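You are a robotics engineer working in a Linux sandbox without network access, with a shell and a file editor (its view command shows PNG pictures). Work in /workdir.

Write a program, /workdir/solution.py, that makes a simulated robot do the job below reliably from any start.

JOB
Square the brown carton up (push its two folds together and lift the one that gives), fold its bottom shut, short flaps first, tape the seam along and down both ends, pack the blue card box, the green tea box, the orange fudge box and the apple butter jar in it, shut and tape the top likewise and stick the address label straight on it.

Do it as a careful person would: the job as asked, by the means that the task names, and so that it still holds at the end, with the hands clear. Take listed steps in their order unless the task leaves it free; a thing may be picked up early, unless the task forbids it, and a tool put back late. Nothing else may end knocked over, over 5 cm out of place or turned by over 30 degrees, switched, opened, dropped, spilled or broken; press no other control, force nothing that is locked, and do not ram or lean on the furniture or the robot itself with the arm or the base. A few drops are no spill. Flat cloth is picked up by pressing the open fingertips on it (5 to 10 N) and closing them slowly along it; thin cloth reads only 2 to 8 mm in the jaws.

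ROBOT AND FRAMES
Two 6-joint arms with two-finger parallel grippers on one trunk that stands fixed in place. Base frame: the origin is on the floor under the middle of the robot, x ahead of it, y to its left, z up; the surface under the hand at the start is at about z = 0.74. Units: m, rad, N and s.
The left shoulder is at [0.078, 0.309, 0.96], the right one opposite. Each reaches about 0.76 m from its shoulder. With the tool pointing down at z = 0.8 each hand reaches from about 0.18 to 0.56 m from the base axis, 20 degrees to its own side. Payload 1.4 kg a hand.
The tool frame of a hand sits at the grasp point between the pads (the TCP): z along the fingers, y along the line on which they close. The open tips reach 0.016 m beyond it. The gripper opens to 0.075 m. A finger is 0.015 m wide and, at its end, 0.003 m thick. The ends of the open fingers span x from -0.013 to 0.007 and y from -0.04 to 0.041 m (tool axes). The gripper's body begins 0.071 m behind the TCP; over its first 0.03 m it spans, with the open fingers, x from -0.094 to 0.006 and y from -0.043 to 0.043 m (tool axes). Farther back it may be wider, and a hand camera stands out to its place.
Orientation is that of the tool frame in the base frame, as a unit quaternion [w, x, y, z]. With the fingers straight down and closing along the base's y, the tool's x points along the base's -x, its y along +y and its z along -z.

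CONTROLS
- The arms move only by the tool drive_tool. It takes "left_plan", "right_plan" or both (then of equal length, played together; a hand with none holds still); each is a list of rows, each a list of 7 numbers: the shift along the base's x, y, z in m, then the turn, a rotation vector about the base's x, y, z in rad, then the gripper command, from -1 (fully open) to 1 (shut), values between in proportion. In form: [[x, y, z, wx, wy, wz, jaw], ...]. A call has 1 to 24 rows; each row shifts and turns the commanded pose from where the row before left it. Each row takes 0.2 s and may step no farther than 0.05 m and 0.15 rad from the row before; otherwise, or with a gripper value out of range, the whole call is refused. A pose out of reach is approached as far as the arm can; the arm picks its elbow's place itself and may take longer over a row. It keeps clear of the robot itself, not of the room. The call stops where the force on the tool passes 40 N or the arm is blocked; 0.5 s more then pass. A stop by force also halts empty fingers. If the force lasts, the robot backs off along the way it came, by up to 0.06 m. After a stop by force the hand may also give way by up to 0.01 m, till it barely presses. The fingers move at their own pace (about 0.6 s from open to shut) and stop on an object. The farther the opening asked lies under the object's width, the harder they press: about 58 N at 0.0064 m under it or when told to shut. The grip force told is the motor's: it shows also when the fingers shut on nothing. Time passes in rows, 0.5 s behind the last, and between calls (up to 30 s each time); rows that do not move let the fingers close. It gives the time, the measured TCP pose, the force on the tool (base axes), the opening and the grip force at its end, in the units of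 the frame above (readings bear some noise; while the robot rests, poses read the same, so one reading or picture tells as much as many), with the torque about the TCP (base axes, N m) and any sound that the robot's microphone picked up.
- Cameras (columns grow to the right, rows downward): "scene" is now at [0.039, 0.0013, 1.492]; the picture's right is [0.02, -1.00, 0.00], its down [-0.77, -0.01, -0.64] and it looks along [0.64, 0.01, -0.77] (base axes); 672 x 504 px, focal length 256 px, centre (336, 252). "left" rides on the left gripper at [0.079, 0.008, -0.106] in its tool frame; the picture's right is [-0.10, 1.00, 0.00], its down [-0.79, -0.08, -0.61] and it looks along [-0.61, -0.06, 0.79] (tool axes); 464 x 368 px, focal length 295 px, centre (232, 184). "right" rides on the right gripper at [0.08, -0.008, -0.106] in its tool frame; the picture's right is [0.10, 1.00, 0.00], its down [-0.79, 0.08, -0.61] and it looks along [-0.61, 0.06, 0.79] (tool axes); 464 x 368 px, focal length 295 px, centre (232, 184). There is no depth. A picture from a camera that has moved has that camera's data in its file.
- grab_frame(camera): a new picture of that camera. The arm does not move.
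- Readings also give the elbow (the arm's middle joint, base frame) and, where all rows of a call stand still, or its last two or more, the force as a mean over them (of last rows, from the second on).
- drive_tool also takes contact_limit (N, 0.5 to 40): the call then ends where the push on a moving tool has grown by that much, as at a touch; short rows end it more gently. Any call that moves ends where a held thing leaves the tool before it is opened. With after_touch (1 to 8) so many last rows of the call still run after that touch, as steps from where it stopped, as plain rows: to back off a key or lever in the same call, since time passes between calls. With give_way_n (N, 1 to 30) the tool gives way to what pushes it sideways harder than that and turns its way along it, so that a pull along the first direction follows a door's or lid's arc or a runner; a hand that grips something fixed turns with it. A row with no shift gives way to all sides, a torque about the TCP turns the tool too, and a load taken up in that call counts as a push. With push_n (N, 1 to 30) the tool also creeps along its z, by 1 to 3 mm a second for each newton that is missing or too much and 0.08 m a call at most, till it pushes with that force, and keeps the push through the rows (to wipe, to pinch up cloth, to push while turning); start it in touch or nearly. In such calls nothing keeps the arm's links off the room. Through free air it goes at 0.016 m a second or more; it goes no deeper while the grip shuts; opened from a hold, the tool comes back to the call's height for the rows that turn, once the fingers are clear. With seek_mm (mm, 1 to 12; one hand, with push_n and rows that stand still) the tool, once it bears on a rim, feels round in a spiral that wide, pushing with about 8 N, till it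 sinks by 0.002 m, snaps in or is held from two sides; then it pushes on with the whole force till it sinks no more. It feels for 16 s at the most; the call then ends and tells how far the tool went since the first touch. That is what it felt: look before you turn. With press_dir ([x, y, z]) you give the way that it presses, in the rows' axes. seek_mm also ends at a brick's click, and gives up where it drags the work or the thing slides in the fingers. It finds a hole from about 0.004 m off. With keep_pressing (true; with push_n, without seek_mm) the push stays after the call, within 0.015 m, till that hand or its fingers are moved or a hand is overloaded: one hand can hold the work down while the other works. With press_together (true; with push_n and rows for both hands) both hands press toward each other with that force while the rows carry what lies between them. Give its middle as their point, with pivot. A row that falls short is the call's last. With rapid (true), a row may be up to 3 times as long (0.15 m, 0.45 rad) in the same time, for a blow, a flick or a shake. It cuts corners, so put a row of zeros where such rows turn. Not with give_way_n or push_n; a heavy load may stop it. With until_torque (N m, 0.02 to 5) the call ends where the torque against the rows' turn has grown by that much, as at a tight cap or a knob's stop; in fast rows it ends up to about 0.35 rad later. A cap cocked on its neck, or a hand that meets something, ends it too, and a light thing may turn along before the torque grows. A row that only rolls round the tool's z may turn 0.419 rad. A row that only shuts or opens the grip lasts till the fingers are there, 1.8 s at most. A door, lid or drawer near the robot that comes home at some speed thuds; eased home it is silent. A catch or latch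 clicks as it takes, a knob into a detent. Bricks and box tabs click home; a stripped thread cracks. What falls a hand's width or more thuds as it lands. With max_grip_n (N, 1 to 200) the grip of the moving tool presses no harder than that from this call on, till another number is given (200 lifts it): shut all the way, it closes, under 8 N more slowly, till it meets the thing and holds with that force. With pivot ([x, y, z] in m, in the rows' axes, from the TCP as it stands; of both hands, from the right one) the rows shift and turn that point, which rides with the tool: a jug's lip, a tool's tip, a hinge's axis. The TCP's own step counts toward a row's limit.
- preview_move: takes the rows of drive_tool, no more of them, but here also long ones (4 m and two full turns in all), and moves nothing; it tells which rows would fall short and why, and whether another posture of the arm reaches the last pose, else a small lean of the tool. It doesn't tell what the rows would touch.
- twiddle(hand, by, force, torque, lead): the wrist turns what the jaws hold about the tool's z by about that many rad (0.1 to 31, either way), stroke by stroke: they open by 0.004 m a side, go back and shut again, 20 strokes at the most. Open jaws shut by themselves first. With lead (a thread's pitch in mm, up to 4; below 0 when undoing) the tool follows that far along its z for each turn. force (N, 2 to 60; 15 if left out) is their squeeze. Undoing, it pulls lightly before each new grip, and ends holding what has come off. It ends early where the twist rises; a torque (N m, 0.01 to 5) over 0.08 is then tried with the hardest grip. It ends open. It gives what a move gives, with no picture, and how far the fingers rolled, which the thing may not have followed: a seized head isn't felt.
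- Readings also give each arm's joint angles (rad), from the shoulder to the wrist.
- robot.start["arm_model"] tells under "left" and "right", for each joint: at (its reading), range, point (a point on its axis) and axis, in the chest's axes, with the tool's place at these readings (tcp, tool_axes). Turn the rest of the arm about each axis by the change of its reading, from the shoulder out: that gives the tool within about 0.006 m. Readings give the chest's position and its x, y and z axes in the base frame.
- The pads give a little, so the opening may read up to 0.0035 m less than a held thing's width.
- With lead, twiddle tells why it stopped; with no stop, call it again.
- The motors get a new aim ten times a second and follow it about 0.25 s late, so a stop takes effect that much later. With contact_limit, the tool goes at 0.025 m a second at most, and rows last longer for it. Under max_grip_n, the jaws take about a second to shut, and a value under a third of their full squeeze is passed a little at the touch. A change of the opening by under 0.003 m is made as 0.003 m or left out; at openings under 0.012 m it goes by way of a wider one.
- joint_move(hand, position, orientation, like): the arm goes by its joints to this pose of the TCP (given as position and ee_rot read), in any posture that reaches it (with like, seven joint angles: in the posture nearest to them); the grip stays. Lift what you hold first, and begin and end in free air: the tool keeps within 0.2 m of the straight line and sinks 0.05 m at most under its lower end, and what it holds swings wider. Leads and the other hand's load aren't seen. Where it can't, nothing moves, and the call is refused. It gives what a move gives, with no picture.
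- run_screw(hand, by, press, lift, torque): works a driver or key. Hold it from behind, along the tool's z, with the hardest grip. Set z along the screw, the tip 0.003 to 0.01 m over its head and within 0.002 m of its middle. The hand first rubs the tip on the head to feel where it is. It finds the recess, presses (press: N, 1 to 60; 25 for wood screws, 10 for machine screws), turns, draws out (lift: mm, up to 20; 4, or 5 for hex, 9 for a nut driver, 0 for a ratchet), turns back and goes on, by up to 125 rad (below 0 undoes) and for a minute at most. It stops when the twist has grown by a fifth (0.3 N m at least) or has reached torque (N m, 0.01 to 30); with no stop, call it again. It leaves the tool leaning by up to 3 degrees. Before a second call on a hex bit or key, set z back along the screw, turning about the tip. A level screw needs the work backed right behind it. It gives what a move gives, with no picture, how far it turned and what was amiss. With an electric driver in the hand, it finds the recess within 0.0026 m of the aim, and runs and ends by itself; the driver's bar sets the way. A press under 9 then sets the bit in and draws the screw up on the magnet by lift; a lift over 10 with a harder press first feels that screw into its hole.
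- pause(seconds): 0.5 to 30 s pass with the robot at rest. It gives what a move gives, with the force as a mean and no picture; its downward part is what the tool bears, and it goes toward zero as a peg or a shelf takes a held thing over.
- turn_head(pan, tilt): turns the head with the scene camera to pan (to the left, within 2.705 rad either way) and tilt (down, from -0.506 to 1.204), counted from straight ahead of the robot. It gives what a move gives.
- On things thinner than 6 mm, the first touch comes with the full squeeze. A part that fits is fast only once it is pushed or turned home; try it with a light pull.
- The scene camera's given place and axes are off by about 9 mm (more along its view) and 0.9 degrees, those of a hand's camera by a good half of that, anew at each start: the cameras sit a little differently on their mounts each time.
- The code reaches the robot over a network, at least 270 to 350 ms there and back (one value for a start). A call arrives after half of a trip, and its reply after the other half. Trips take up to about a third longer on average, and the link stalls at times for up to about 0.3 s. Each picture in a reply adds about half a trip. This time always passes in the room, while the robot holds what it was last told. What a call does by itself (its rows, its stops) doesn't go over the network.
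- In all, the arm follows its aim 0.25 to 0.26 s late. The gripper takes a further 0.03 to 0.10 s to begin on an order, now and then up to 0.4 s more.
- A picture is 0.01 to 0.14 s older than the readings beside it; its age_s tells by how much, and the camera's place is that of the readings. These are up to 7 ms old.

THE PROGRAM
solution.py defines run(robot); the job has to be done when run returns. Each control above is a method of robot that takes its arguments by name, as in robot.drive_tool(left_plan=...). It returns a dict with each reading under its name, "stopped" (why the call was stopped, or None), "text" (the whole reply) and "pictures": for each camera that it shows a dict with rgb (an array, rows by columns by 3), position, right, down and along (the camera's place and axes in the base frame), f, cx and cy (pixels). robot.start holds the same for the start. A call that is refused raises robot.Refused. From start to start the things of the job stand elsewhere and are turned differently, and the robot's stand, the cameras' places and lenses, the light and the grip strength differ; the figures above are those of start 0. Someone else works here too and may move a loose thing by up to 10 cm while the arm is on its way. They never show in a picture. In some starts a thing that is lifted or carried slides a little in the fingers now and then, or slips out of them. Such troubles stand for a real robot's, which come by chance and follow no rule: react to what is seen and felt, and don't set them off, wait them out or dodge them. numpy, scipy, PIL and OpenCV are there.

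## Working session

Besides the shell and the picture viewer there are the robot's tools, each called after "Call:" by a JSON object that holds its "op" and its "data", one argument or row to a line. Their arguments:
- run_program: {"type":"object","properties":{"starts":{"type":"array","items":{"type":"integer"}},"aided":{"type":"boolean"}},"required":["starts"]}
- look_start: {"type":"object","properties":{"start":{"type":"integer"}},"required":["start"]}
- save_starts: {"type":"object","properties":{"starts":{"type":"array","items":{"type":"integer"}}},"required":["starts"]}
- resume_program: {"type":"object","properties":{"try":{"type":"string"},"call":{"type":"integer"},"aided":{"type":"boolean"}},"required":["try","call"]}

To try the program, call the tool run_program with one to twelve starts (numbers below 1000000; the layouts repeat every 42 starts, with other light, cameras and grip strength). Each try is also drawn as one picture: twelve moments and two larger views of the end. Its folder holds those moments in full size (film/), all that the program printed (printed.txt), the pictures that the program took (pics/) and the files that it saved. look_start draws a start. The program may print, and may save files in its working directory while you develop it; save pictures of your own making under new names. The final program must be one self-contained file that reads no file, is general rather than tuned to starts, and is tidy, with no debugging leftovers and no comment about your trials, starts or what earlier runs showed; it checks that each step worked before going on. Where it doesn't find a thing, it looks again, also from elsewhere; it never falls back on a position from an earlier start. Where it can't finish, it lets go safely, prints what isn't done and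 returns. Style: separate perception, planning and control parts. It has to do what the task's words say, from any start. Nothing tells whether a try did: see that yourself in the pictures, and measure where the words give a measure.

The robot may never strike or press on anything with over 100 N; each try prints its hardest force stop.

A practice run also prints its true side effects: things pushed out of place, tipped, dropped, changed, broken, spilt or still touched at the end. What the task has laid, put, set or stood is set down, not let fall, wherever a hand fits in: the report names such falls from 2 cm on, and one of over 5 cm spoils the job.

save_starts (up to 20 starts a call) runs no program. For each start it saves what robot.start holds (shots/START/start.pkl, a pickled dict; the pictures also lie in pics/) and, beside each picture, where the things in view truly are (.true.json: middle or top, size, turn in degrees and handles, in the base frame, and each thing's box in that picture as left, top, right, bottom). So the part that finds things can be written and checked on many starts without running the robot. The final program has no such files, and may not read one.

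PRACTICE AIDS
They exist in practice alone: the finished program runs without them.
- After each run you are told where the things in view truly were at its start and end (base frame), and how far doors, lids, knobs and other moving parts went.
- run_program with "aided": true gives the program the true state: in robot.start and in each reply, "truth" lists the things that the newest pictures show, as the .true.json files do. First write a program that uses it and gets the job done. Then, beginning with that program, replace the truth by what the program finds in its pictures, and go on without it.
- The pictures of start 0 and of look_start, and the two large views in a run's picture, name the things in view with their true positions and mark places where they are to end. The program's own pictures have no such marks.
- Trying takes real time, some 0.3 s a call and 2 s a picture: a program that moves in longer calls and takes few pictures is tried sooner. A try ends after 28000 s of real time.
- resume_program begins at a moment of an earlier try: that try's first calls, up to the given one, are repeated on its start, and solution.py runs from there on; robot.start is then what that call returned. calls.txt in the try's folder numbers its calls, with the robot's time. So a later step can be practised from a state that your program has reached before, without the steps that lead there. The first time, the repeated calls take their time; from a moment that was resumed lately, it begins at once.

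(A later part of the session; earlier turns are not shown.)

```bash
cd /workdir && python trc.py 109 97 150 241 | cut -c1-150 | awk 'NR%1==0' ; sed -n 94,135p src/60_scripts.py
```

```text
150 l -412,837,295 z-1,60,-79 g0 F0,-2,-3 r -302,-331,301 z12,-62,-77 g0 F0,0,0  
151 pic
152 l 111,482,182 z66,-3,-74 g0 F-1,0,0 r -302,-331,301 z12,-62,-77 g0 F0,0,0  
153 l -99,35,62 z42,-55,-71 g0 F0,2,1 r -302,-331,301 z12,-62,-77 g0 F0,0,0  
154 l -100,34,62 z42,-55,-71 g0 F0,0,0 r -34,-291,60 z9,38,-91 g0 F-1,1,0  
155 pic
156 l -145,23,43 z37,-59,-70 g0 F0,0,1 r -110,-306,60 z13,37,-91 g0 F-1,1,0  
157 l -145,23,16 z37,-60,-70 g0 F-1,3,2 r -110,-306,60 z13,37,-91 g0 F-1,1,0  
158 l -145,24,7 z37,-59,-71 g0 F0,-1,0 r -110,-306,60 z13,37,-91 g0 F-2,1,0  
159 l -150,28,-1 z36,-57,-72 g0 F-3,4,14 r -110,-306,60 z13,37,-91 g0 F-1,1,0  
160 l -145,26,3 z37,-58,-71 g0 F0,-3,0 r -110,-306,60 z13,37,-91 g0 F-1,2,0  
161 l -141,25,3 z38,-58,-70 g0 F-1,2,0 r -110,-306,60 z13,37,-91 g0 F-1,2,0  
162 l -139,24,3 z40,-58,-70 g0 F-3,7,2 r -110,-306,60 z13,37,-91 g0 F-1,1,0  
163 l -133,25,3 z42,-57,-69 g0 F-1,4,1 r -110,-306,60 z13,37,-91 g0 F-1,1,0  
164 l -130,25,3 z44,-57,-68 g0 F-2,6,2 r -110,-306,60 z13,37,-91 g0 F-1,1,0  
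165 l -127,25,3 z45,-56,-68 g0 F0,1,0 r -110,-306,60 z13,37,-91 g0 F-1,1,0  
166 l -121,24,5 z47,-56,-67 g0 F-1,1,0 r -110,-306,60 z13,37,-91 g0 F0,1,0  
167 l -118,25,4 z49,-55,-66 g0 F3,-6,-2 r -110,-306,60 z13,37,-91 g0 F-1,1,0  
168 l -123,27,-3 z48,-54,-68 g0 F-3,0,14 r -110,-306,60 z13,37,-91 g0 F0,1,0  
169 l -120,24,3 z49,-55,-66 g0 F-1,4,0 r -110,-306,60 z13,37,-91 g0 F-1,1,0  
170 l -135,23,25 z37,-59,-70 g0 F0,0,-2 r -110,-306,60 z13,37,-91 g0 F-1,1,0  
171 l -141,25,47 z37,-59,-71 g0 F3,-7,-3 r -110,-306,60 z13,37,-91 g0 F-2,1,0  
172 l -144,23,49 z37,-60,-70 g0 F0,0,1 r -110,-306,60 z13,37,-91 g0 F-1,2,0  
173 l -146,25,15 z36,-59,-71 g0 F0,0,1 r -110,-306,60 z13,37,-91 g0 F0,0,0  
174 l -145,25,5 z36,-59,-71 g0 F0,0,2 r -110,-306,60 z13,37,-91 g0 F0,1,0  
175 l -151,27,-1 z35,-58,-72 g0 F0,0,13 r -110,-306,60 z13,37,-91 g0 F-1,0,0  
176 l -142,25,5 z37,-59,-71 g0 F0,0,0 r -110,-306,60 z13,37,-91 g0 F0,2,0  
177 l -138,23,5 z38,-59,-70 g0 F-3,7,2 r -110,-306,60 z13,37,-91 g0 F-1,0,0  
178 l -132,24,5 z41,-58,-70 g0 F-2,2,1 r -110,-306,60 z13,37,-91 g0 F0,1,0  
179 l -127,25,5 z43,-57,-69 g0 F0,-2,0 r -110,-306,60 z13,37,-91 g0 F0,1,0  
180 l -124,24,7 z44,-57,-68 g0 F0,1,0 r -110,-306,60 z13,37,-91 g0 F-1,0,0  
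181 l -119,25,5 z46,-56,-67 g0 F0,0,0 r -110,-306,60 z13,37,-91 g0 F0,1,0  
182 l -116,24,7 z48,-56,-66 g0 F-2,7,2 r -109,-307,60 z13,37,-91 g0 F-1,0,0  
183 l -113,24,6 z49,-56,-66 g0 F-1,2,1 r -109,-307,60 z13,37,-91 g0 F0,1,0  
184 l -116,26,0 z48,-54,-68 g0 F-1,1,14 r -109,-307,60 z13,37,-91 g0 F0,0,0  
185 l -117,26,0 z48,-54,-68 g0 F-1,1,13 r -96,-304,52 z13,36,-92 g0 F4,-6,0  
186 l -117,26,0 z48,-54,-68 g0 F0,0,12 r -96,-297,27 z12,36,-92 g0 F-5,5,1  
187 l -117,26,0 z48,-54,-68 g0 F-1,1,13 r -97,-289,1 z12,36,-92 g0 F0,-1,0  
188 l -117,25,0 z48,-54,-68 g0 F0,0,12 r -96,-282,-1 z12,37,-91 g0 F3,-3,0  
189 l -117,26,0 z48,-54,-68 g0 F0,0,13 r -101,-252,-1 z11,43,-89 g0 F-4,-1,0  
190 l -120,21,3 z48,-56,-66 g0 F0,1,9 r -101,-252,-1 z12,42,-89 g0 F1,-8,0  
191 l -120,22,1 z48,-56,-66 g0 F0,0,10 r -101,-252,-1 z11,41,-90 g0 F0,-7,-1  
192 l -120,23,1 z49,-56,-66 g0 F-1,6,12 r -100,-252,0 z11,41,-90 g0 F-2,-3,0  
193 l -120,23,0 z49,-56,-65 g0 F0,0,12 r -100,-252,-1 z11,40,-90 g0 F-2,-1,-1  
194 l -119,24,1 z49,-56,-66 g0 F0,0,10 r -98,-252,0 z11,39,-91 g0 F3,-8,-4  
195 l -118,25,0 z49,-55,-66 g0 F-1,0,9 r -98,-252,1 z12,38,-91 g0 F2,-7,-3  
196 l -119,26,0 z49,-55,-66 g0 F0,0,9 r -97,-251,8 z12,38,-91 g0 F0,-2,-1  
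197 l -118,26,0 z49,-55,-66 g0 F-1,2,11 r -96,-250,20 z12,38,-91 g0 F1,-3,-1  
198 l -116,26,0 z50,-55,-66 g0 F2,-5,8 r -95,-245,33 z13,39,-90 g0 F0,-1,-1  
199 l -116,27,0 z50,-55,-66 g0 F0,0,10 r -94,-239,43 z13,40,-90 g0 F0,-1,0  
200 l -116,27,0 z50,-54,-66 g0 F0,-5,9 r -94,-241,50 z13,38,-91 g0 F3,-2,0  
201 l -116,28,-1 z50,-54,-67 g0 F-1,-1,10 r -95,-241,59 z13,37,-91 g0 F0,0,0  
202 l -116,28,-1 z50,-54,-67 g0 F-1,-1,11 r -96,-239,67 z13,37,-91 g0 F1,-1,-2  
203 l -116,28,0 z50,-54,-67 g0 F0,0,11 r -95,-233,77 z13,36,-92 g0 F1,-1,-1  
204 l -116,28,0 z50,-54,-67 g0 F-1,-2,10 r -96,-225,86 z13,36,-92 g0 F3,-4,0  
205 l -117,27,0 z49,-55,-66 g0 F-1,-3,10 r -95,-219,95 z13,36,-92 g0 F0,0,-2  
206 l -116,28,0 z49,-54,-67 g0 F-1,1,10 r -96,-211,102 z13,36,-92 g0 F4,-4,0  
207 l -116,28,-1 z50,-54,-66 g0 F0,-3,11 r -95,-203,111 z13,36,-92 g0 F2,-2,0  
208 l -116,28,0 z50,-54,-67 g0 F-2,2,12 r -97,-194,118 z12,36,-92 g0 F2,0,0  
209 l -116,27,0 z50,-55,-66 g0 F-1,0,11 r -96,-185,124 z12,36,-92 g0 F2,-1,0  
210 l -117,28,0 z50,-55,-66 g0 F-1,-2,12 r -97,-176,130 z12,36,-92 g0 F-3,3,0  
211 l -117,27,0 z49,-55,-66 g0 F0,-1,10 r -96,-162,135 z12,37,-91 g0 F1,0,0  
212 l -117,27,0 z49,-55,-66 g0 F0,0,11 r -98,-153,140 z12,37,-91 g0 F0,-1,0  
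213 l -117,27,0 z49,-54,-67 g0 F0,0,10 r -97,-142,143 z12,37,-91 g0 F2,-1,0  
214 l -117,27,0 z50,-55,-66 g0 F0,0,12 r -96,-130,148 z13,38,-91 g0 F2,-1,0  
215 l -116,27,0 z49,-55,-66 g0 F-2,0,12 r -96,-120,148 z12,38,-91 g0 F0,-1,0  
216 l -117,26,0 z49,-55,-66 g0 F0,0,10 r -96,-109,151 z12,38,-91 g0 F3,-2,1  
217 l -117,27,0 z49,-55,-66 g0 F0,0,9 r -96,-97,151 z12,38,-91 g0 F3,-2,0  
218 l -117,26,0 z49,-55,-66 g0 F0,0,11 r -97,-86,152 z12,38,-91 g0 F1,-1,0  
219 l -117,26,0 z49,-55,-66 g0 F0,-2,9 r -94,-75,149 z12,38,-91 g0 F-1,-1,0  
220 l -117,26,0 z49,-55,-66 g0 F-1,0,11 r -91,-64,149 z12,38,-91 g0 F0,0,0  
221 l -117,27,0 z49,-55,-66 g0 F-1,0,9 r -87,-57,148 z12,38,-91 g0 F-1,0,0  
222 l -117,26,0 z50,-55,-66 g0 F0,0,11 r -82,-50,145 z12,37,-91 g0 F0,0,-1  
223 l -117,26,0 z50,-55,-66 g0 F0,1,12 r -78,-43,142 z12,37,-91 g0 F-5,0,-2  
224 l -117,26,0 z50,-55,-66 g0 F0,-1,10 r -72,-38,138 z12,37,-91 g0 F-2,0,1  
225 l -116,27,0 z50,-55,-66 g0 F-3,2,12 r -66,-31,136 z12,38,-91 g0 F-6,1,0  
226 l -116,26,0 z50,-55,-66 g0 F0,-3,9 r -60,-24,133 z12,38,-91 g0 F-1,0,0  
227 l -117,26,0 z50,-55,-66 g0 F0,0,9 r -56,-20,129 z12,37,-91 g0 F-2,0,0  
228 l -118,27,0 z49,-54,-67 g0 F0,0,10 r -49,-14,126 z12,37,-91 g0 F-1,0,2  
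229 l -118,27,0 z49,-55,-67 g0 F0,0,10 r -45,-9,122 z12,38,-91 g0 F-2,0,0  
230 l -117,26,0 z50,-55,-66 g0 F0,0,10 r -40,-2,116 z12,37,-91 g0 F-1,0,0  
231 l -117,26,0 z50,-55,-66 g0 F0,0,11 r -37,5,111 z12,37,-91 g0 F-3,0,0  
232 l -117,26,0 z50,-55,-66 g0 F0,0,10 r -35,10,104 z12,37,-91 g0 F5,-1,-1  
233 l -117,26,1 z50,-55,-66 g0 F0,0,10 r -36,10,103 z12,37,-91 g0 F0,0,1  
234 l -116,27,0 z50,-55,-66 g0 F0,0,9 r -35,11,103 z12,37,-91 g0 F0,0,0  
235 l -116,26,1 z50,-55,-66 g0 F0,1,10 r -97,-161,175 z13,37,-91 g0 F-2,3,-1  
236 l -114,25,5 z51,-55,-65 g0 F-2,5,2 r -96,-161,175 z13,37,-91 g0 F-1,0,0  
237 l -144,25,182 z37,-58,-71 g0 F0,2,-2 r -96,-161,175 z13,37,-91 g0 F-1,0,0  
238 l -144,24,183 z37,-58,-71 g0 F0,0,-1 r -381,-319,301 z7,-63,-77 g0 F0,-1,1  
239 l 90,505,344 z78,-23,-57 g0 F5,-1,3 r -381,-318,300 z7,-62,-77 g0 F0,0,0  
240 l -385,853,293 z3,60,-79 g0 F0,0,-1 r -381,-318,300 z7,-62,-77 g0 F0,0,0  
241 pic

NUDGE = 0.008                           # how far the left fingertip pushes the carton as it finds the ledge


def plan_squaring(flat, room, most=137):
    """The left fingertip pins the ledge of the lower flap; the right one pushes the far fold up."""
    lead = -Carton.WALL / 2 - Carton.FLAP
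    lean, left, y, eased = choices((30, 26), (-20, -30, -40, -48), (-0.02, 0.005, 0.025), (0, 8))

    def pin(ahead, heights, pushes=NIL, upright=0):
        """Once it pins the ledge, the hand leans back out of the way of the flaps."""
        turn = Rx(left) @ tilted(lean - eased * upright, 0, -90)
        return room, Path(LEFT, vectors(lead + np.array(ahead), y, heights), turn, 0, pushes).within(flat.frame)
    plan = choose((30 - lean) / 2.5 + eased / 10 + ((left + 20) / 40) ** 2 + 15 * (y + 0.02),
                  pin(-0.015, V(0.06, 0.006, 0), downward([0, 0, 12]), 1),
                  pin([-0.015, NUDGE + 0.004], 0.006, upright=V(1, 0)),
                  pin([NUDGE + 0.004], 0.003, downward(12)),
                  pin([0.012, -0.005, -0.008, -0.02], V(0.007, 0.03, 0.12, 0.19), upright=V(0, 1, 1, 1)))

    lean, roll = choices((0, -8, 8, 16), (0, -25, 25))
    shared = room.beside(plan.paths[2])

    def fold(shear, clear=0.0, force=0.0):
        over = ramp(shear, 100, 130)
        y = -0.11 - 0.16 * cosd(shear) - 0.0035 * sind(shear) + over * 0.015 * cosd(shear) - 0.002 * (1 - over)
        z = 0.0035 + 0.16 * sind(shear) - 0.0035 * cosd(shear) - over * 0.015 * sind(shear) - 0.012 * (1 - over)
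        points = vectors(lead + 0.02 + 0.06 * over, y - clear, np.maximum(z, 0) + np.maximum(clear - 0.015, 0) * 3)
        return shared, Path(RIGHT, points, tilted(lean, 22, roll), 0, vectors(0, force, 0)).within(flat.frame)
    start = flat.shear if flat.shear > 12 else 0.0
    arc = np.r_[start + V(2, 5, 8, 12, 16), np.arange(start + 22, most, 8), most]
    plan += choose((lean / 10) ** 2 + (roll / 25) ** 2,
                   fold(start, V(0.035, 0.015, 0.011, -0.004), V(0, 0, 0, 6 if start == 0 else 0)),
                   fold(arc, 0, np.interp(arc, (0, 20, 60), (6, 5, 1.5))),
                   fold(np.r_[np.linspace(most, 75, 7), 75], V(0, 0, 0, 0, 0, 0, 0, 0.025)))
    shapes = np.vstack([replace(flat, shear=shear).points() for shear in (2, 60, 100, most)])
    return plan + sweep(room, shapes + flat.frame.along(NUDGE, 0, 0))


def plan_raising(tube, target, room, first=28):
    """The left hand hooks the upper lead flap of the lying carton, pinches it and stands the carton on its tail."""
    tail = Carton.WALL / 2 + (0.002 if tube.tail_shut else Carton.FLAP)
    long, high = tail + Carton.WALL / 2 + Carton.FLAP, Carton.WIDE + Carton.CARD
```

```bash
cd /workdir && cat src/65_places.py
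```

```text
# ======================================================================================
# Planning: where each step is done
# ======================================================================================

SHUT = dict(near=90.0, right=90.0, far=90.0, left=90.0)


def stage(table):
    """A ball (x, y, z, radius) round the place where the left hand passes goods to the right."""
    return np.array([(max(0.33, table.x + 0.06), 0.075, TABLE_Z, 0.085)])


def around(thing, xs, ys, yaws, scales=(0.05, 0.05, 15)):
    """Other places for a thing, each with a cost that grows with its distance."""
    return [(np.sum((V(x - thing.x, y - thing.y, yaw - thing.yaw) / scales) ** 2),
             replace(thing, x=x, y=y, yaw=yaw)) for x in xs for y in ys for yaw in yaws]


def resting(table, points, least):
    if table.inset(points).min() < least:
        raise Setback('the place is too near the table\'s edge')


def in_the_way(thing, needed, margin=0.02):
    """Whether a thing comes near any of some balls (x, y, z, radius)."""
    return min((box.distance(needed[:, :3]) - needed[:, 3]).min() for box in thing.boxes()) < margin


def plan_sealing(carton, table, room):
    """Closing and taping the upper end of the standing carton."""
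    resting(table, carton.panels()[:4].reshape(-1, 3), -0.005)
    plan = plan_steadying(carton, carton, room)
    short = plan_short_flaps(carton, room, plan.paths[2][-1:])
    return (plan + short + plan_near_flap(carton, room, short.paths[2])
            + plan_long_flaps(replace(carton, near=SPRUNG), room, short.paths[2]) + plan_taping(carton, GUN_GRASP, room))


XS, YS = np.arange(0.345, 0.53, 0.015), np.arange(-0.25, -0.02, 0.02)


def plan_turning(carton, upright, table, room):
    """A place to lay the half shut carton from which it can be stood upright, and both moves."""
    def turning(tube):
        resting(table, tube.frame.at(-0.131, V(-0.112, 0.112), 0), 0.008)
        return plan_tumble(carton, tube, room) + plan_raising(tube, upright, room)
    return cheapest(around(Carton(0.46, -0.13, 10, shear=90, tail_shut=True), XS, YS, (-10, 0, 10, 20), (0.08, 0.08, 30)),
                    turning, 15)


@dataclass
class Places:
    """The carton as it is to lie or stand for each stage, and the space needed till it first stands, and later."""
    flat: Carton
    upturned: Carton
    upright: Carton
    opening: np.ndarray
    sealing: np.ndarray

    @property
    def needed(self):
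        return np.vstack([self.opening, self.sealing])


def choose_places(scene):
    """Places for all stages, as if the goods and the gun were out of the way."""
    table, start = scene.table, scene.carton
    loose = [start, scene.gun, *scene.goods.values()]
    room = scene.room(*loose)

    def squaring(flat):
        resting(table, flat.frame.at(V(-0.146, -0.111), V(0, -0.29), 0), 0.012)
        plan = sweep(room, flat.points()) + plan_squaring(flat, room)
        plan += plan_raising(replace(flat, x=flat.x + NUDGE + 0.004, shear=90), upturned, room)
        return plan if flat is start else plan + plan_drag(start, flat, room)

    def at_bottom(carton):
        later = plan_tumble(replace(carton, **SHUT), Carton(0.48, -0.12, 5), Room([], []))
        return plan_sealing(carton, table, room) + Plan(cost=later.cost)

    def at_top(carton):
        later = (plan_stowing(GOODS[1], carton, room)
                 + plan_labelling(scene.feeder, replace(carton, **SHUT), scene.room(scene.feeder, *loose)))
        return plan_sealing(carton, table, room) + Plan(cost=later.cost)

    work = Carton(0.43, -0.12, 38, standing=True, shear=90)
    upturned, bottom = cheapest(around(work, XS, YS, (34, 38, 42), (0.05, 0.05, 10)), at_bottom, 25)
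    upright, top = cheapest(around(replace(work, x=0.45, tail_shut=True), XS, YS, (34, 38, 42), (0.06, 0.06, 10)), at_top, 25)
    turn = plan_turning(replace(upturned, **SHUT), upright, table, room)[1]
    options = around(replace(start, x=0.45, y=-0.14, yaw=0), np.arange(0.395, 0.53, 0.01), np.arange(-0.29, -0.02, 0.02),
                     range(-20, 16, 5), (0.1, 0.1, 25))
    options = [(cost + (max(flat.y - table.y - 0.14, 0) / 0.04) ** 2, flat) for cost, flat in [(-1.5, start)] + options]
    flat, square = cheapest(options, squaring, 30)
    needed = [balls[balls[:, 2] - balls[:, 3] < TABLE_Z + 0.09] for balls in (square.swept(), (bottom + turn + top).swept())]
    return Places(flat, upturned, upright, *needed)


def plan_gun_parking(scene, needed, carton=None):
    """The nearest place for the gun that is out of the way, and from which it can be taken up to tape a given carton."""
    gun, room = scene.gun, scene.room(scene.gun)

    def parking(target):
        resting(scene.table, target.frame.place(np.array([NIL, Gun.ROLL, Gun.CENTRE])), 0.04)
        if in_the_way(target, needed):
            raise Setback('there is no place for the tape gun')
        lifting = plan_gun_lift(target, scene.room(gun, scene.carton).holding(*carton.boxes())).cost if carton else 0
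        return Plan(cost=lifting) + (Plan() if target is gun else plan_gun_slide(gun, target, room))
    options = around(gun, np.arange(0.4, 0.7, 0.025), np.arange(-0.71, -0.4, 0.025), range(0, 71, 10), (0.15, 0.15, 60))
    return cheapest([(-2, gun)] + options, parking)[0]


def plan_gun_clearing(scene, places):
    """A place for the gun that leaves the carton room to open and, if it can be, needs no second move."""
    if not in_the_way(scene.gun, places.opening):
        return scene.gun
    with suppress(Setback):
        return plan_gun_parking(scene, places.needed, places.upturned)
    return plan_gun_parking(scene, places.opening)


def plan_gun_return(gun, home, room):
    """The place nearest to where the gun first lay to which it can be slid back."""
    steps = np.arange(-0.1, 0.101, 0.0125)
    options = [(cost + (turn / 24) ** 2, place.recentred(home.yaw)) for turn in range(-24, 25, 8)
               for cost, place in around(replace(home, yaw=home.yaw + turn), home.x + steps, home.y + steps, [home.yaw + turn])]
    return cheapest(options, lambda target: plan_gun_slide(gun, target, room), 1)[0]


def plan_fetching(good, scene, carton):
    """The move of a good to the stage when the carton stands open for it. The other goods can make way."""
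    room = scene.room(scene.carton, scene.gun, *scene.goods.values()).holding(*carton.boxes())
    options = around(good, *stage(scene.table).T[:2], good.yaw + good.turns(30), (np.inf, np.inf, 120))
    return cheapest(options, lambda target: by_either_hand(lambda arm: plan_move(arm, good, target, room)), 1)[1]


def plan_clearing(good, scene, needed, carton):
    """The nearest place for a good that is out of the way and from which it can be fetched, and the move there."""
    room = scene.room(good)

    def clearing(target, margin):
        resting(scene.table, target.points(), margin / 3)
        if room.space(target.points()).min() < margin + 0.005 or in_the_way(target, needed, margin):
            raise Setback(f'there is no place for the {good.name}')
        return (by_either_hand(lambda arm: plan_move(arm, good, target, room))
                + Plan(cost=plan_fetching(target, scene, carton).cost / 2))
    options = around(good, np.arange(0.23, 0.68, 0.02), np.arange(-0.02, 0.46, 0.02), good.yaw + good.turns(45), (0.2, 0.2, 120))
    with suppress(Setback):
        return cheapest(options, lambda target: clearing(target, 0.03), 6)
    return cheapest(options, lambda target: clearing(target, 0.015), 12)


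def plan_passing(good, scene):
    """A place from which the right hand can pack a good, and the move there."""
    room = scene.room(good)

    def passing(target):
        resting(scene.table, target.points(), 0)
        if room.space(target.points()).min() < 0.025:
            raise Setback(f'there is no place for the {good.name}')
        onward = Plan(cost=plan_packing(target, scene.carton, scene.room(good, scene.carton)).cost)
        return by_either_hand(lambda arm: plan_move(arm, good, target, room)) + onward
    yaws = good.yaw + good.turns(30)
    return cheapest(around(replace(good, x=0.32, y=0.09), np.arange(0.24, 0.44, 0.018), np.arange(-0.02, 0.2, 0.02),
                           yaws, (0.08, 0.06, 150)), passing, 12)
```

```bash
cd /workdir && python build.py >/dev/null; cat > t_tmp.py <<'E'
import dv, core as c
from core import *
job=dv.check('109_start97','square'); S=job.scene; print(brief(job.places.flat),brief(S.feeder),brief(S.leaflet),brief(S.table),[brief(g) for g in S.goods.values()],brief(S.gun))
for x in (.435,.445,.455,.465,.47,.475):
  o=''
  for y in (-.295,-.285,-.275,-.265):
    f=replace(job.places.flat,x=x,y=y,yaw=-2)
    try: o+=' %5.1f'%plan_squaring(f,S.room(S.carton)).cost
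    except Setback as e: o+=' '+str(e)[-14:]
  print(x,o)
f=replace(job.places.flat,x=.475,y=-.275,yaw=-2)
P=np.vstack([replace(f,shear=s).points() for s in (2,60,100,137)])+f.frame.along(NUDGE,0,0)
for t in S.things(S.carton): print(getattr(t,'name',''),min(b.distance(P).min() for b in t.boxes()).round(4))
E
OMP_NUM_THREADS=1 python t_tmp.py; python t_pics.py 109 97 155 241; python trc.py 109 97 243 262 | cut -c1-120
```

```text
465 -270 0 ly s2 [0 0 0 0] 667 -66 1 668 -313 -5 313 -367 5 ['583 140 167', '349 139 33', '543 24 150', '465 124 4'] 733 -753 1
0.435    9.2   8.7   8.3   7.9
0.445    8.7   8.1   7.7   7.6
0.455    7.9   7.1   6.8   6.4
0.465    8.5   8.7   8.6   8.5
0.47    9.2 move the thing move the thing move the thing
0.475    9.3 move the thing move the thing move the thing
 0.0431
label feeder -0.0043
tape gun 0.0807
blue card box 0.1774
green tea box 0.1559
orange fudge box 0.0854
apple butter jar 0.1561
243 l -384,853,293 z3,60,-79 g0 F1,0,0 r -381,-318,300 z7,-62,-77 g0 F0,0,0  
244 pic
245 l 38,462,174 z46,-8,-88 g0 F-4,0,0 r -370,-356,300 z13,-61,-77 g0 F0,0,0  
246 l -71,95,61 z23,-34,-90 g0 F6,-5,0 r -370,-356,300 z13,-61,-77 g0 F0,0,0  
247 l -71,95,60 z23,-34,-90 g0 F1,-1,0 r -15,-245,60 z0,0,-99 g0 F4,-1,0  
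248 pic
249 l -70,89,31 z24,-33,-90 g0 F-7,4,1 r -8,-249,31 z0,0,-99 g0 F0,0,1  
250 l -69,89,17 z24,-34,-90 g0 F4,-4,0 r -8,-250,15 z0,0,-99 g0 F-5,3,2  
251 l -75,95,4 z22,-31,-92 g0 F0,0,6 r -11,-249,7 z0,0,-99 g0 F0,1,8  
252 l -79,92,3 z30,-29,-90 g0 F3,0,6 r -10,-249,7 z-2,1,-99 g0 F2,-1,7  
253 l -91,84,4 z30,-29,-90 g0 F2,1,7 r -2,-251,7 z0,0,-99 g0 F6,0,5  
254 l -93,83,3 z29,-29,-90 g0 F2,1,8 r 0,-250,7 z0,0,-99 g0 F0,0,7  
255 l -96,81,4 z29,-29,-90 g0 F4,0,7 r 1,-250,7 z0,0,-99 g0 F5,-2,5  
256 l -97,80,3 z28,-30,-90 g0 F5,-1,6 r 1,-251,7 z0,0,-99 g0 F0,0,7  
257 l -95,81,6 z29,-31,-90 g0 F-5,7,1 r 1,-252,7 z0,0,-99 g0 F-4,1,0  
258 l -98,83,53 z28,-30,-91 g0 F-3,2,0 r -1,-251,57 z0,0,-99 g0 F1,0,-1  
259 l -99,81,53 z28,-30,-91 g0 F0,0,0 r -363,-371,299 z14,-62,-77 g0 F0,0,-1  
260 l -93,709,233 z45,25,-85 g0 F2,1,0 r -363,-371,299 z14,-62,-77 g0 F0,0,0  
261 l -498,798,293 z-2,59,-80 g0 F0,0,1 r -363,-371,299 z14,-62,-77 g0 F0,0,0  
262 pic
```

View /workdir/v/a.png

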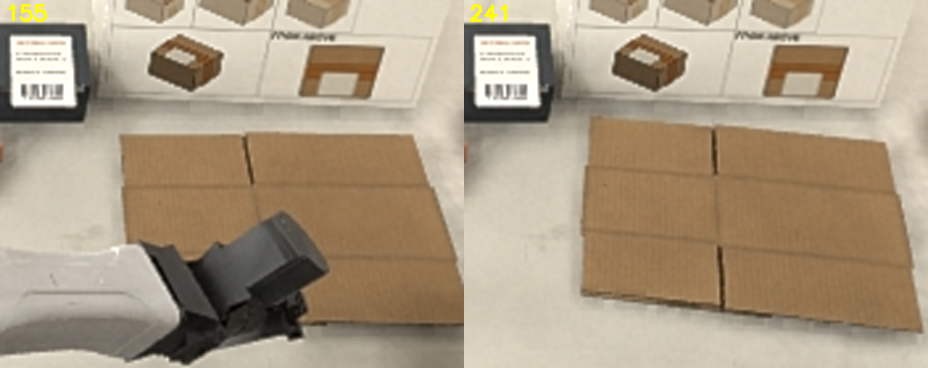

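```bash
cd /workdir && sed -n 1,160p src/40_perception.py; grep -n "^def find_fingertip" -A32 src/40_perception.py; sed -n 20,28p src/20_robot.py; grep -n "^def plan_move" -B22 -A50 src/60_scripts.py
```

```text
# ======================================================================================
# Perception
# ======================================================================================

def ramp(values, zero, one):
    return np.clip((values - zero) / (one - zero), 0, 1)


def filled(likeness):
    """The likeness with the print on its patches taken as part of them."""
    patches = cv2.morphologyEx(np.uint8(likeness > 0.5), cv2.MORPH_CLOSE, np.ones((3, 3)))
    cv2.drawContours(patches, cv2.findContours(patches, cv2.RETR_EXTERNAL, cv2.CHAIN_APPROX_SIMPLE)[0], -1, 1, -1)
    return np.maximum(likeness, cv2.erode(patches, np.ones((3, 3))))


def convex(likeness):
    """The likeness with each of its small patches filled out to its convex hull."""
    patches = cv2.morphologyEx(np.uint8(likeness > 0.5), cv2.MORPH_CLOSE, np.ones((3, 3)))
    for hull in map(cv2.convexHull, cv2.findContours(patches, cv2.RETR_EXTERNAL, cv2.CHAIN_APPROX_SIMPLE)[0]):
        if max(cv2.boundingRect(hull)[2:]) < 140:
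            cv2.fillConvexPoly(patches, hull, 1)
    return np.maximum(likeness, patches)


@dataclass
class Camera(Frame):
    focal: float
    centre: np.ndarray

    @staticmethod
    def of(picture):
        return Camera(V(*picture['position']), np.c_[picture['right'], picture['down'], picture['along']],
                      picture['f'], V(picture['cx'], picture['cy']) - 0.5)

    def adjusted(self, errors):
        """The camera shifted and turned in its own axes."""
        return replace(self, origin=self.place(errors[:3]), axes=self.axes @ turn_of(errors[3:6]))

    def project(self, points):
        local = self.local(points)
        return self.centre + self.focal * local[..., :2] / np.maximum(local[..., 2:], 0.02)

    def ground(self, pixels, z=TABLE_Z):
        u, v = np.moveaxis((pixels - self.centre) / self.focal, -1, 0)
        rays = self.along(u, v, 1)
        return self.origin + rays * ((z - self.origin[2]) / np.minimum(rays[..., 2:], -1e-3))


def table_colour(camera, rgb):
    """The brighter of the pale colours where the table is sure to be, allowing for burnt-out channels."""
    rows, columns = np.mgrid[:rgb.shape[0]:2, :rgb.shape[1]:2]
    central = (np.abs(camera.ground(np.dstack([columns, rows]))[..., :2] - (0.45, -0.125)) < (0.15, 0.475)).all(-1)
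    colours = np.float32(rgb[::2, ::2][central | (central.sum() < 120)])
    bright = colours[colours.mean(1) >= 0.5 * np.percentile(colours.mean(1), 97)]
    strength = (bright.max(1) + 2) / (bright.min(1) + 2)
    pale = bright[strength <= 1.25 * np.percentile(strength, 5)]
    unburnt = pale[pale.max(1) <= max(248, np.percentile(pale.max(1), 5))]
    level, hue = (np.median(part[part.mean(1) >= np.median(part.mean(1))], 0) + 0.1 for part in (pale, unburnt))
    return hue * (level / hue).max()


class View(Camera):
    """One picture, with its camera and with its colours told relative to the table's."""

    def __init__(self, camera, rgb, white):
        super().__init__(camera.origin, camera.axes, camera.focal, camera.centre)
        self.shape = rgb.shape[:2]
        self.hidden = np.zeros(self.shape, bool)
        self.tone = np.float32(rgb / white)
        self.light = self.tone.mean(2)
        self.tint = -np.diff(np.log(self.tone + 0.03)) * (rgb.min(2, keepdims=True) < 232)

    def pixels(self, points):
        """Rows and columns in which the points are seen."""
        u, v = np.moveaxis(np.clip(self.project(points) + 0.5, 0, V(*self.shape[::-1]) - 1).astype(int), -1, 0)
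        return v, u

    def draw(self, canvas, hulls, value=1, corner=0, zoom=1):
        for hull in hulls:
            pixels = np.clip((self.project(hull) - corner + 0.5) * zoom - 0.5, -9000, 9000)
            cv2.fillConvexPoly(canvas, cv2.convexHull(np.int32(np.round(pixels * 16))), value, shift=4)

    def mask(self, hulls, grow=0, dots=np.empty((0, 3))):
        canvas = np.zeros(self.shape, np.uint8)
        self.draw(canvas, hulls)
        canvas[self.pixels(dots)] = 1
        return (cv2.dilate if grow >= 0 else cv2.erode)(canvas, np.ones((2 * abs(grow) + 1,) * 2)) > 0

    def hide(self, centres, radii):
        """Mark what the given balls of the robot cover as not seen. Nothing on the robot is red."""
        canvas = np.zeros(self.shape, np.uint8)
        rim = np.c_[disc(1, 0)[:, :2], np.zeros(16)] @ self.axes.T
        self.draw(canvas, [centre + rim * (1.1 * radius + 0.007) for centre, radius in zip(centres, radii)
                           if (centre - self.origin) @ self.axes[:, 2] > radius + 0.03])
        red = cv2.morphologyEx(np.uint8(self.red() > 0.5), cv2.MORPH_OPEN, np.ones((5, 5)))
        self.hidden |= cv2.morphologyEx(canvas, cv2.MORPH_CLOSE, np.ones((7, 7))) > red

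    def brown(self):
        return ramp(self.tint.sum(-1), 0.1, 0.32)

    def dark(self):
        """Black, or a dark bluish grey, but not a shadow."""
        bluish = ramp(self.light, 0.7, 0.5) * ramp(self.tint.sum(-1), -0.02, -0.1)
        return np.maximum(ramp(self.light, 0.38, 0.26), bluish) * ramp(length(self.tint), 0.45, 0.3)

    def pale(self):
        return ramp(length(self.tint), 0.2, 0.1) * ramp(self.light, 0.4, 0.6)

    def red(self):
        return ramp(self.tint[..., 0] - np.abs(self.tint[..., 1]), 0.08, 0.26)

    def tinted(self, tint, spread, least):
        """How much each pixel has the hue of a tint, and at least the given share of its strength."""
        tint = V(*tint)
        share = self.tint @ tint / np.dot(tint, tint)
        askew = length(self.tint - share[..., None] * tint) / length(tint)
        return (ramp(share, least - 0.12, least + 0.12)
                * ramp(askew / np.maximum(share, 0.3), spread + 0.1, spread - 0.1))

    def plain(self):
        """Where the picture is bright and of one colour for some way round."""
        smooth, window = cv2.GaussianBlur(np.float32(self.tone), (0, 0), 1.2), np.ones((19, 19))
        spread = (cv2.dilate(smooth, window) - cv2.erode(smooth, window)).max(-1)
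        return (spread < 0.3 * self.light) & (self.light > 0.4) & ~self.hidden

    def blobs(self, likeness, z, smallest):
        """Places on a level of the patches that are alike, the largest first."""
        found = cv2.morphologyEx(np.uint8((likeness > 0.5) & ~self.hidden), cv2.MORPH_CLOSE, np.ones((3, 3)))
        _, _, stats, centres = cv2.connectedComponentsWithStats(found)
        places = self.ground(centres[1:], z)
        areas = stats[1:, cv2.CC_STAT_AREA] * (length(places - self.origin) / self.focal) ** 2
        return [places[i] for i in np.argsort(-areas) if areas[i] > smallest]


class Fit:
    """Fits the outline of a thing to evidence that is 1 on it, -1 off it and 0 where unknown."""

    def __init__(self, view, evidence, things, margin=0.05):
        self.view = view
        points = np.vstack([hull for thing in things for hull in thing.hulls()])
        pixels = view.project(points)
        pad = margin * view.focal / length(points.mean(0) - view.origin)
        size = V(*view.shape[::-1])
        self.corner = np.clip(pixels.min(0) - pad, 0, size - 2).astype(int)
        (u0, v0), (u1, v1) = self.corner, np.clip(pixels.max(0) + pad, self.corner + 2, size).astype(int)
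        self.zoom = int(np.clip(500 / max(u1 - u0, v1 - v0), 1, 5))
        crop = cv2.GaussianBlur(np.float32(np.where(view.hidden, 0, evidence)[v0:v1, u0:u1]), (0, 0), 0.9)
        self.evidence = cv2.resize(crop, None, fx=self.zoom, fy=self.zoom, interpolation=cv2.INTER_LINEAR)

    def outline(self, thing):
        canvas = np.zeros(self.evidence.shape, np.uint8)
        self.view.draw(canvas, thing.hulls(), 1, self.corner, self.zoom)
        self.view.draw(canvas, thing.holes(), 0, self.corner, self.zoom)
        return canvas

    def score(self, thing):
        """Evidence within the outline, in pixels."""
        canvas = self.outline(thing)
        return cv2.mean(self.evidence, canvas)[0] * cv2.countNonZero(canvas) / self.zoom ** 2

365:def find_fingertip(view, empty, pose, reach):
366-    """Pixel of the shut fingers' tip, within reach of where it should be, against a view without them."""
367-    zoom, radius = 5, 9
368-    expected = view.project(pose.place(TIP))
369-    corner, size = np.round(expected).astype(int) - radius - reach, 2 * (radius + reach) + 1
370-    if corner.min() < 0 or (corner + size > view.shape[::-1]).any():
371-        return None
372-    window = np.s_[corner[1]:corner[1] + size, corner[0]:corner[0] + size]
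373-    now, before = view.tone[window], empty.tone[window]
374-    hulls = [pose.place(hull) for hull in SHUT_FINGERS]
375-    beside = ~view.mask(hulls, 2)[window]
376-    change = np.float32(length(now - before * np.median(now[beside] / (before[beside] + 1e-3), 0)))
377-    cover = ramp(change / np.maximum(cv2.dilate(change, np.ones((7, 7))), 0.2), 0.15, 0.7)
378-    cover = cv2.resize(np.float32(cover), None, fx=zoom, fy=zoom, interpolation=cv2.INTER_LINEAR)
379-    shape = np.zeros(cover.shape, np.uint8)
380-    view.draw(shape, hulls, 1, corner, zoom)
381-    margin = reach * zoom
382-    shape = cv2.GaussianBlur(np.float32(shape), (0, 0), 0.6 * zoom)[margin:-margin, margin:-margin]
383-    middle = len(shape) // 2
384-    weight = cv2.circle(np.zeros_like(shape), (middle, middle), middle, 1, -1)
385-    misfit, _, shift, _ = cv2.minMaxLoc(cv2.matchTemplate(cover, shape, cv2.TM_SQDIFF, mask=weight))
386-    shift = (V(*shift) - margin) / zoom
387-    good = misfit < 0.25 * (shape * weight).sum() and np.abs(shift).max() < reach
388-    return expected + shift if good else None
389-
390-
391-class Calibration:
392-    """Errors of the scene camera's mount and of the arms, from fingertips seen in pictures.
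393-
394-    The unknowns are of unit spread. With the tool straight down in front of its shoulder, an arm's
395-    TCP is nearly where it is read, whatever the errors of its joints.
396-    """
397-
                   (.045, 0, -.115, .009, 0), (.015, 0, -.115, .009, 0)]])
# The ends of the shut fingers: back and front edge, half the thickness and z of some sections.
SECTIONS = [np.array([(x, y, z) for x in (back, front) for y in (-half, half)])
            for back, front, half, z in ((-.005, .005, .002, .016), (-.011, .006, .004, .006),
                                         (-.028, .006, .011, -.019), (-.058, .006, .02, -.045))]
SHUT_FINGERS = [np.vstack(pair) for pair in zip(SECTIONS, SECTIONS[1:])]
FINGER_BALLS = 8                        # the first balls of HAND cover the ends of the fingers
CAMERA_BALL = len(HAND) - 3

398-
399-    toward, tilt, roll, y = choices((45, 30, 60), (45, 58, 70), range(0, 360, 30), (0.05, 0.075))
400-    press = Path(LEFT, vectors(0.06, y, V(0.035, 0.008, 0.002)), Rz(toward) @ tilted(-tilt, 0, roll), 0,
401-                 downward([0, 0, 20])).within(rim)
402-    gun = plan.paths[4][-1:] + plan.paths[5][:1]
403-    return plan + choose(20 * (y - 0.05) + ((tilt - 45) / 20) ** 2, (room.beside(gun.divided([4]), *plan.paths[6:]), press))
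404-
405-
406-def good_grasp(good, spin, lean, left=0.0, deepest=0.022):
407-    depth = max(min(good.size[2] - 0.004, deepest), good.LEAST_DEPTH) - 0.03 * np.abs(sind(left)) * (good.size[2] < 0.03)
408-    turn = Rz(spin) @ tilted(lean, left)
409-    return Frame(vectors(0, 0, good.size[2] - depth) - turn @ TIP, turn)
410-
411-
412-def with_held(plan, good):
413-    """The plan of taking a good and carrying it, with the good in the hand on its middle paths."""
414-    take = plan.paths[0]
415-    held = Frame(take.tcp()[-1], take.turns[-1]).local(good.points(0.03))
416-    plan.paths[1:-1] = [replace(path, held=held) for path in plan.paths[1:-1]]
417-    return plan
418-
419-
420:def plan_move(arm, good, target, room):
421-    """Take a good across its width and set it down elsewhere. Jaws that come askew turn it square."""
422-    leans = (0, 15, 30, 45, 55, -15, -30, -45)
423-    skews = [[0], [0]] if isinstance(good, Jar) else [(0, -18, 18), (0, -8, 8)]
424-    spin, lean, askew, left = choices(good.SPINS, leans, *skews)
425-    meeting, grasp = good_grasp(good, spin + askew, lean, left), good_grasp(good, spin, lean, left)
426-    gap = min(OPEN, good.width + 0.024)
427-    plan = choose((lean / 30) ** 2 + (askew / 12) ** 2 + (left / 6) ** 2,
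428-                  (room, grasping(arm, good.frame, meeting, gap, 0.07, 0)),
429-                  (room, grasping(arm, good.frame, meeting, 0, 0.07)),
430-                  (room, grasping(arm, target.frame, grasp, 0, 0.07, 0)),
431-                  (room, grasping(arm, target.frame, grasp, gap, 0, 0.07)))
432-    return with_held(plan, good) + sweep(room, target.points())
433-
434-
435-# The goods go into two stacks, which leave room for the right short flap to be bent inward. For each: how far
436-# beyond the seam its middle is, how far it juts out to the left of the hand, how that leans, and what it lies on.
437-STOWAGE = {'blue card box': (0.04, 0, 20, None), 'green tea box': (-0.032, 0.012, 0, None),
438-           'orange fudge box': (-0.032, 0.016, 0, 'green tea box'), 'apple butter jar': (0.042, 0, 16, 'blue card box')}
439-
440-
441-def packing_grasp(good, spin):
442-    grasp = good_grasp(good, spin, 0, deepest=0.014)
443-    return Frame(grasp.at(-STOWAGE[good.name][1], 0, 0), grasp.axes)
444-
445-
446-def plan_stowing(good, carton, room):
447-    """The right hand, which fits the carton only lengthwise, enters at the middle and goes over to a wall."""
448-    across, jut, lean, under = STOWAGE[good.name]
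449-    floor = 0.008 + sum(below.size[2] for below in GOODS if below.name == under) + good.width / 2 * sind(lean)
450-    over = Carton.WALL + Carton.FLAP + 0.025 - floor
451-    more, = choices((0, 6, 12, 18))
452-
453-    def phase(gap, shares, rises):
454-        leans = lean * np.interp(rises, (0.07, over), (1, 0.4)) + more * ramp(rises, 0.03, over)
455-        frames = carton.frame.child(vectors(across * shares, 0.01 + jut, floor + rises), Ry(-leans) @ Rz(-90))
456-        return room, grasping(RIGHT, frames, packing_grasp(good, 0), gap, 0)
457-    return choose((more / 12) ** 2, phase(0, V(0.3, 0.4, 1, 1), V(over, 0.07, 0.03, 0)),
458-                  phase(good.width + 0.01, V(1, 1, 0.4, 0.3) - V(0, 0.01, 0, 0) * lean, V(0, 0.025, 0.07, over)))
459-
460-
461-def plan_packing(good, carton, room):
462-    """Take a good from the table and stow it."""
463-    spin, = choices(good.SPINS)
464-    grasp, outside = packing_grasp(good, spin), room.holding(*carton.boxes())
465-    plan = choose(0 * spin, (outside, grasping(RIGHT, good.frame, grasp, min(OPEN, good.width + 0.024), 0.07, 0)),
466-                  (outside, grasping(RIGHT, good.frame, grasp, 0, 0.07)))
467-    return with_held(plan + plan_stowing(good, carton, room), good)
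468-
469-
470-def plan_labelling(feeder, carton, room):
```

```bash
cd /workdir && sed -n 160,200p src/40_perception.py; sed -n 1,50p src/30_things.py; cat > t_hov.py <<'E'
import dv, core as c, pickle, sys, glob
from core import *
H=[]
for run in ('109','108','106','100','098'):
  for s,L in dv.logs(run):
    for e in L:
        if e['camera']=='scene' or 'state' not in e: continue
        a=LEFT if e['camera']=='left' else RIGHT
        try: v,S=dv.view_of(e)
        except Exception as x: continue
        P=Frame(*a.chain(dv.joints(e,a))[:2]); tip=P.place(TIP)+.07*P.axes[:,2]
        g=[g for g in S.goods.values() if length(g.frame.origin[:2]-tip[:2])<.05]
        if tip[2]>.80 or not g: continue
        G=[x for x in GOODS if x.name==g[0].name][0]
        H.append(dict(run=run,s=s,n=e['n'],arm=a.name,cam=(v.origin,v.axes,v.focal,v.centre),rgb=e['pic']['rgb'],white=e['white'],pose=(P.origin,P.axes),gap=e[a.name+'_finger_gap'],good=(G.name,g[0].x,g[0].y,g[0].yaw),true=e['T'].get(G.name),hidden=v.hidden,carton=vars(S.carton),table=vars(S.table),fallen=type(g[0]).__name__=='FallenJar'))
pickle.dump(H,open('hov.pkl','wb')); print(len(H),[(h['s'],h['n']) for h in H])
E
OMP_NUM_THREADS=1 timeout 500 python t_hov.py
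```

```text
    def quality(self, thing):
        """Mean evidence within the outline, and the share of a band round it that speaks against it."""
        canvas = self.outline(thing)
        inner, outer = (cv2.dilate(canvas, np.ones((2 * n * self.zoom + 1,) * 2)) for n in (1, 4))
        return cv2.mean(self.evidence, canvas)[0], cv2.mean(np.maximum(self.evidence, 0), outer - inner)[0]

    def refine(self, guesses, steps, keep=3, stiffness=0.0, rounds=5):
        """Climb from the best guesses by steps in the named fields, which halve each round."""
        names, sizes = list(steps), V(*steps.values())
        random = np.random.default_rng(0)
        results = []
        for guess in sorted(guesses, key=self.score, reverse=True)[:keep]:
            start = V(*[getattr(guess, name) for name in names])

            def varied(offset):
                thing = replace(guess, **dict(zip(names, start + offset * sizes)))
                return thing.recentred(guess.yaw) if isinstance(thing, Gun) else thing

            def merit(offset):
                return self.score(varied(offset)) - np.sum(stiffness * offset ** 2)
            best = np.zeros(len(names))
            top = merit(best)
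            for scale in 0.5 ** np.arange(rounds):
                for _ in range(12):
                    before = top
                    mixed = random.normal(size=(len(names), len(names))) / np.sqrt(len(names))
                    for move in np.vstack([np.eye(len(names)), mixed]) * scale:
                        for trial in (best + move, best - move):
                            if (value := merit(trial)) > top:
                                best, top = trial, value
                                break
                    if top < before + 0.05:
                        break
            results.append((top, varied(best)))
        return max(results, key=lambda result: result[0])[1]


PLACE = dict(x=0.008, y=0.008, yaw=6)


# ======================================================================================
# Things
# ======================================================================================

def disc(radius, *heights):
    angles = np.arange(0, 360, 22.5)
    return np.vstack([vectors(radius * cosd(angles), radius * sind(angles), z) for z in heights])


@dataclass(frozen=True)
class Thing:
    """Something that stands on the table: boxes give its bulk, hulls its outline in a picture."""
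    x: float
    y: float
    yaw: float

    @property
    def frame(self):
        return Frame.level(self.x, self.y, self.yaw)

    def boxes(self):
        raise NotImplementedError

    def hulls(self):
        return [box.corners() for box in self.boxes()]

    def holes(self):
        return []

    def points(self, spacing=0.04):
        return np.vstack([box.points(spacing) for box in self.boxes()])

    def apart(self, other):
        return np.hypot(self.x - other.x, self.y - other.y)

    def is_near(self, other, distance, angle):
        return self.apart(other) < distance and abs(self.yaw - other.yaw) < angle

    def toward(self, other, shares):
        """Frames on the way to the place of another."""
        return Frame.level(self.x + (other.x - self.x) * shares, self.y + (other.y - self.y) * shares,
                           self.yaw + (other.yaw - self.yaw) * shares)


@dataclass(frozen=True)
class Table(Thing):
    """Its frame lies in the middle of the near edge."""
    DEPTH, WIDTH = 0.65, 1.2

    def boxes(self):
28 [(97, 56), (97, 76), (97, 90), (97, 109), (81, 592), (81, 610), (81, 632), (81, 649), (81, 667), (81, 686), (81, 704), (78, 72), (78, 91), (78, 113), (78, 516), (78, 533), (78, 543), (78, 564), (78, 574), (66, 50), (75, 53), (75, 72), (49, 69), (50, 75), (50, 96), (50, 115), (63, 70), (64, 64)]
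```

```bash
cd /workdir && cat > t_hov2.py <<'E'
import dv, core as c, pickle, sys, glob
from core import *
H=pickle.load(open('hov.pkl','rb'))
def fingers(pose,gap):
    return [pose.place(np.c_[hull[:,0],side*(np.maximum(hull[:,1],0)+gap/2),hull[:,2]]) for hull in SHUT_FINGERS[:2] for side in(1,-1)]
class Fg:
    def __init__(s,h): s.h=h
    def hulls(s): return s.h
def view(h):
    v=View(Camera(*h['cam']),h['rgb'],h['white']); v.hidden=h['hidden']; return v
def good(h): return replace([g for g in GOODS if g.name==h['good'][0]][0],x=h['good'][1],y=h['good'][2],yaw=h['good'][3])
if __name__=='__main__':
  dv.mont([dv.overlay(view(h),h['rgb'],[(good(h),(255,255,0)),(Fg(fingers(Frame(*h['pose']),h['gap'])),(0,255,0))],1,False) for h in [H[i] for i in (0,3,4,11,15,19,20,23,27)]],3)
E
python t_hov2.py
```

```text
(no output)
```

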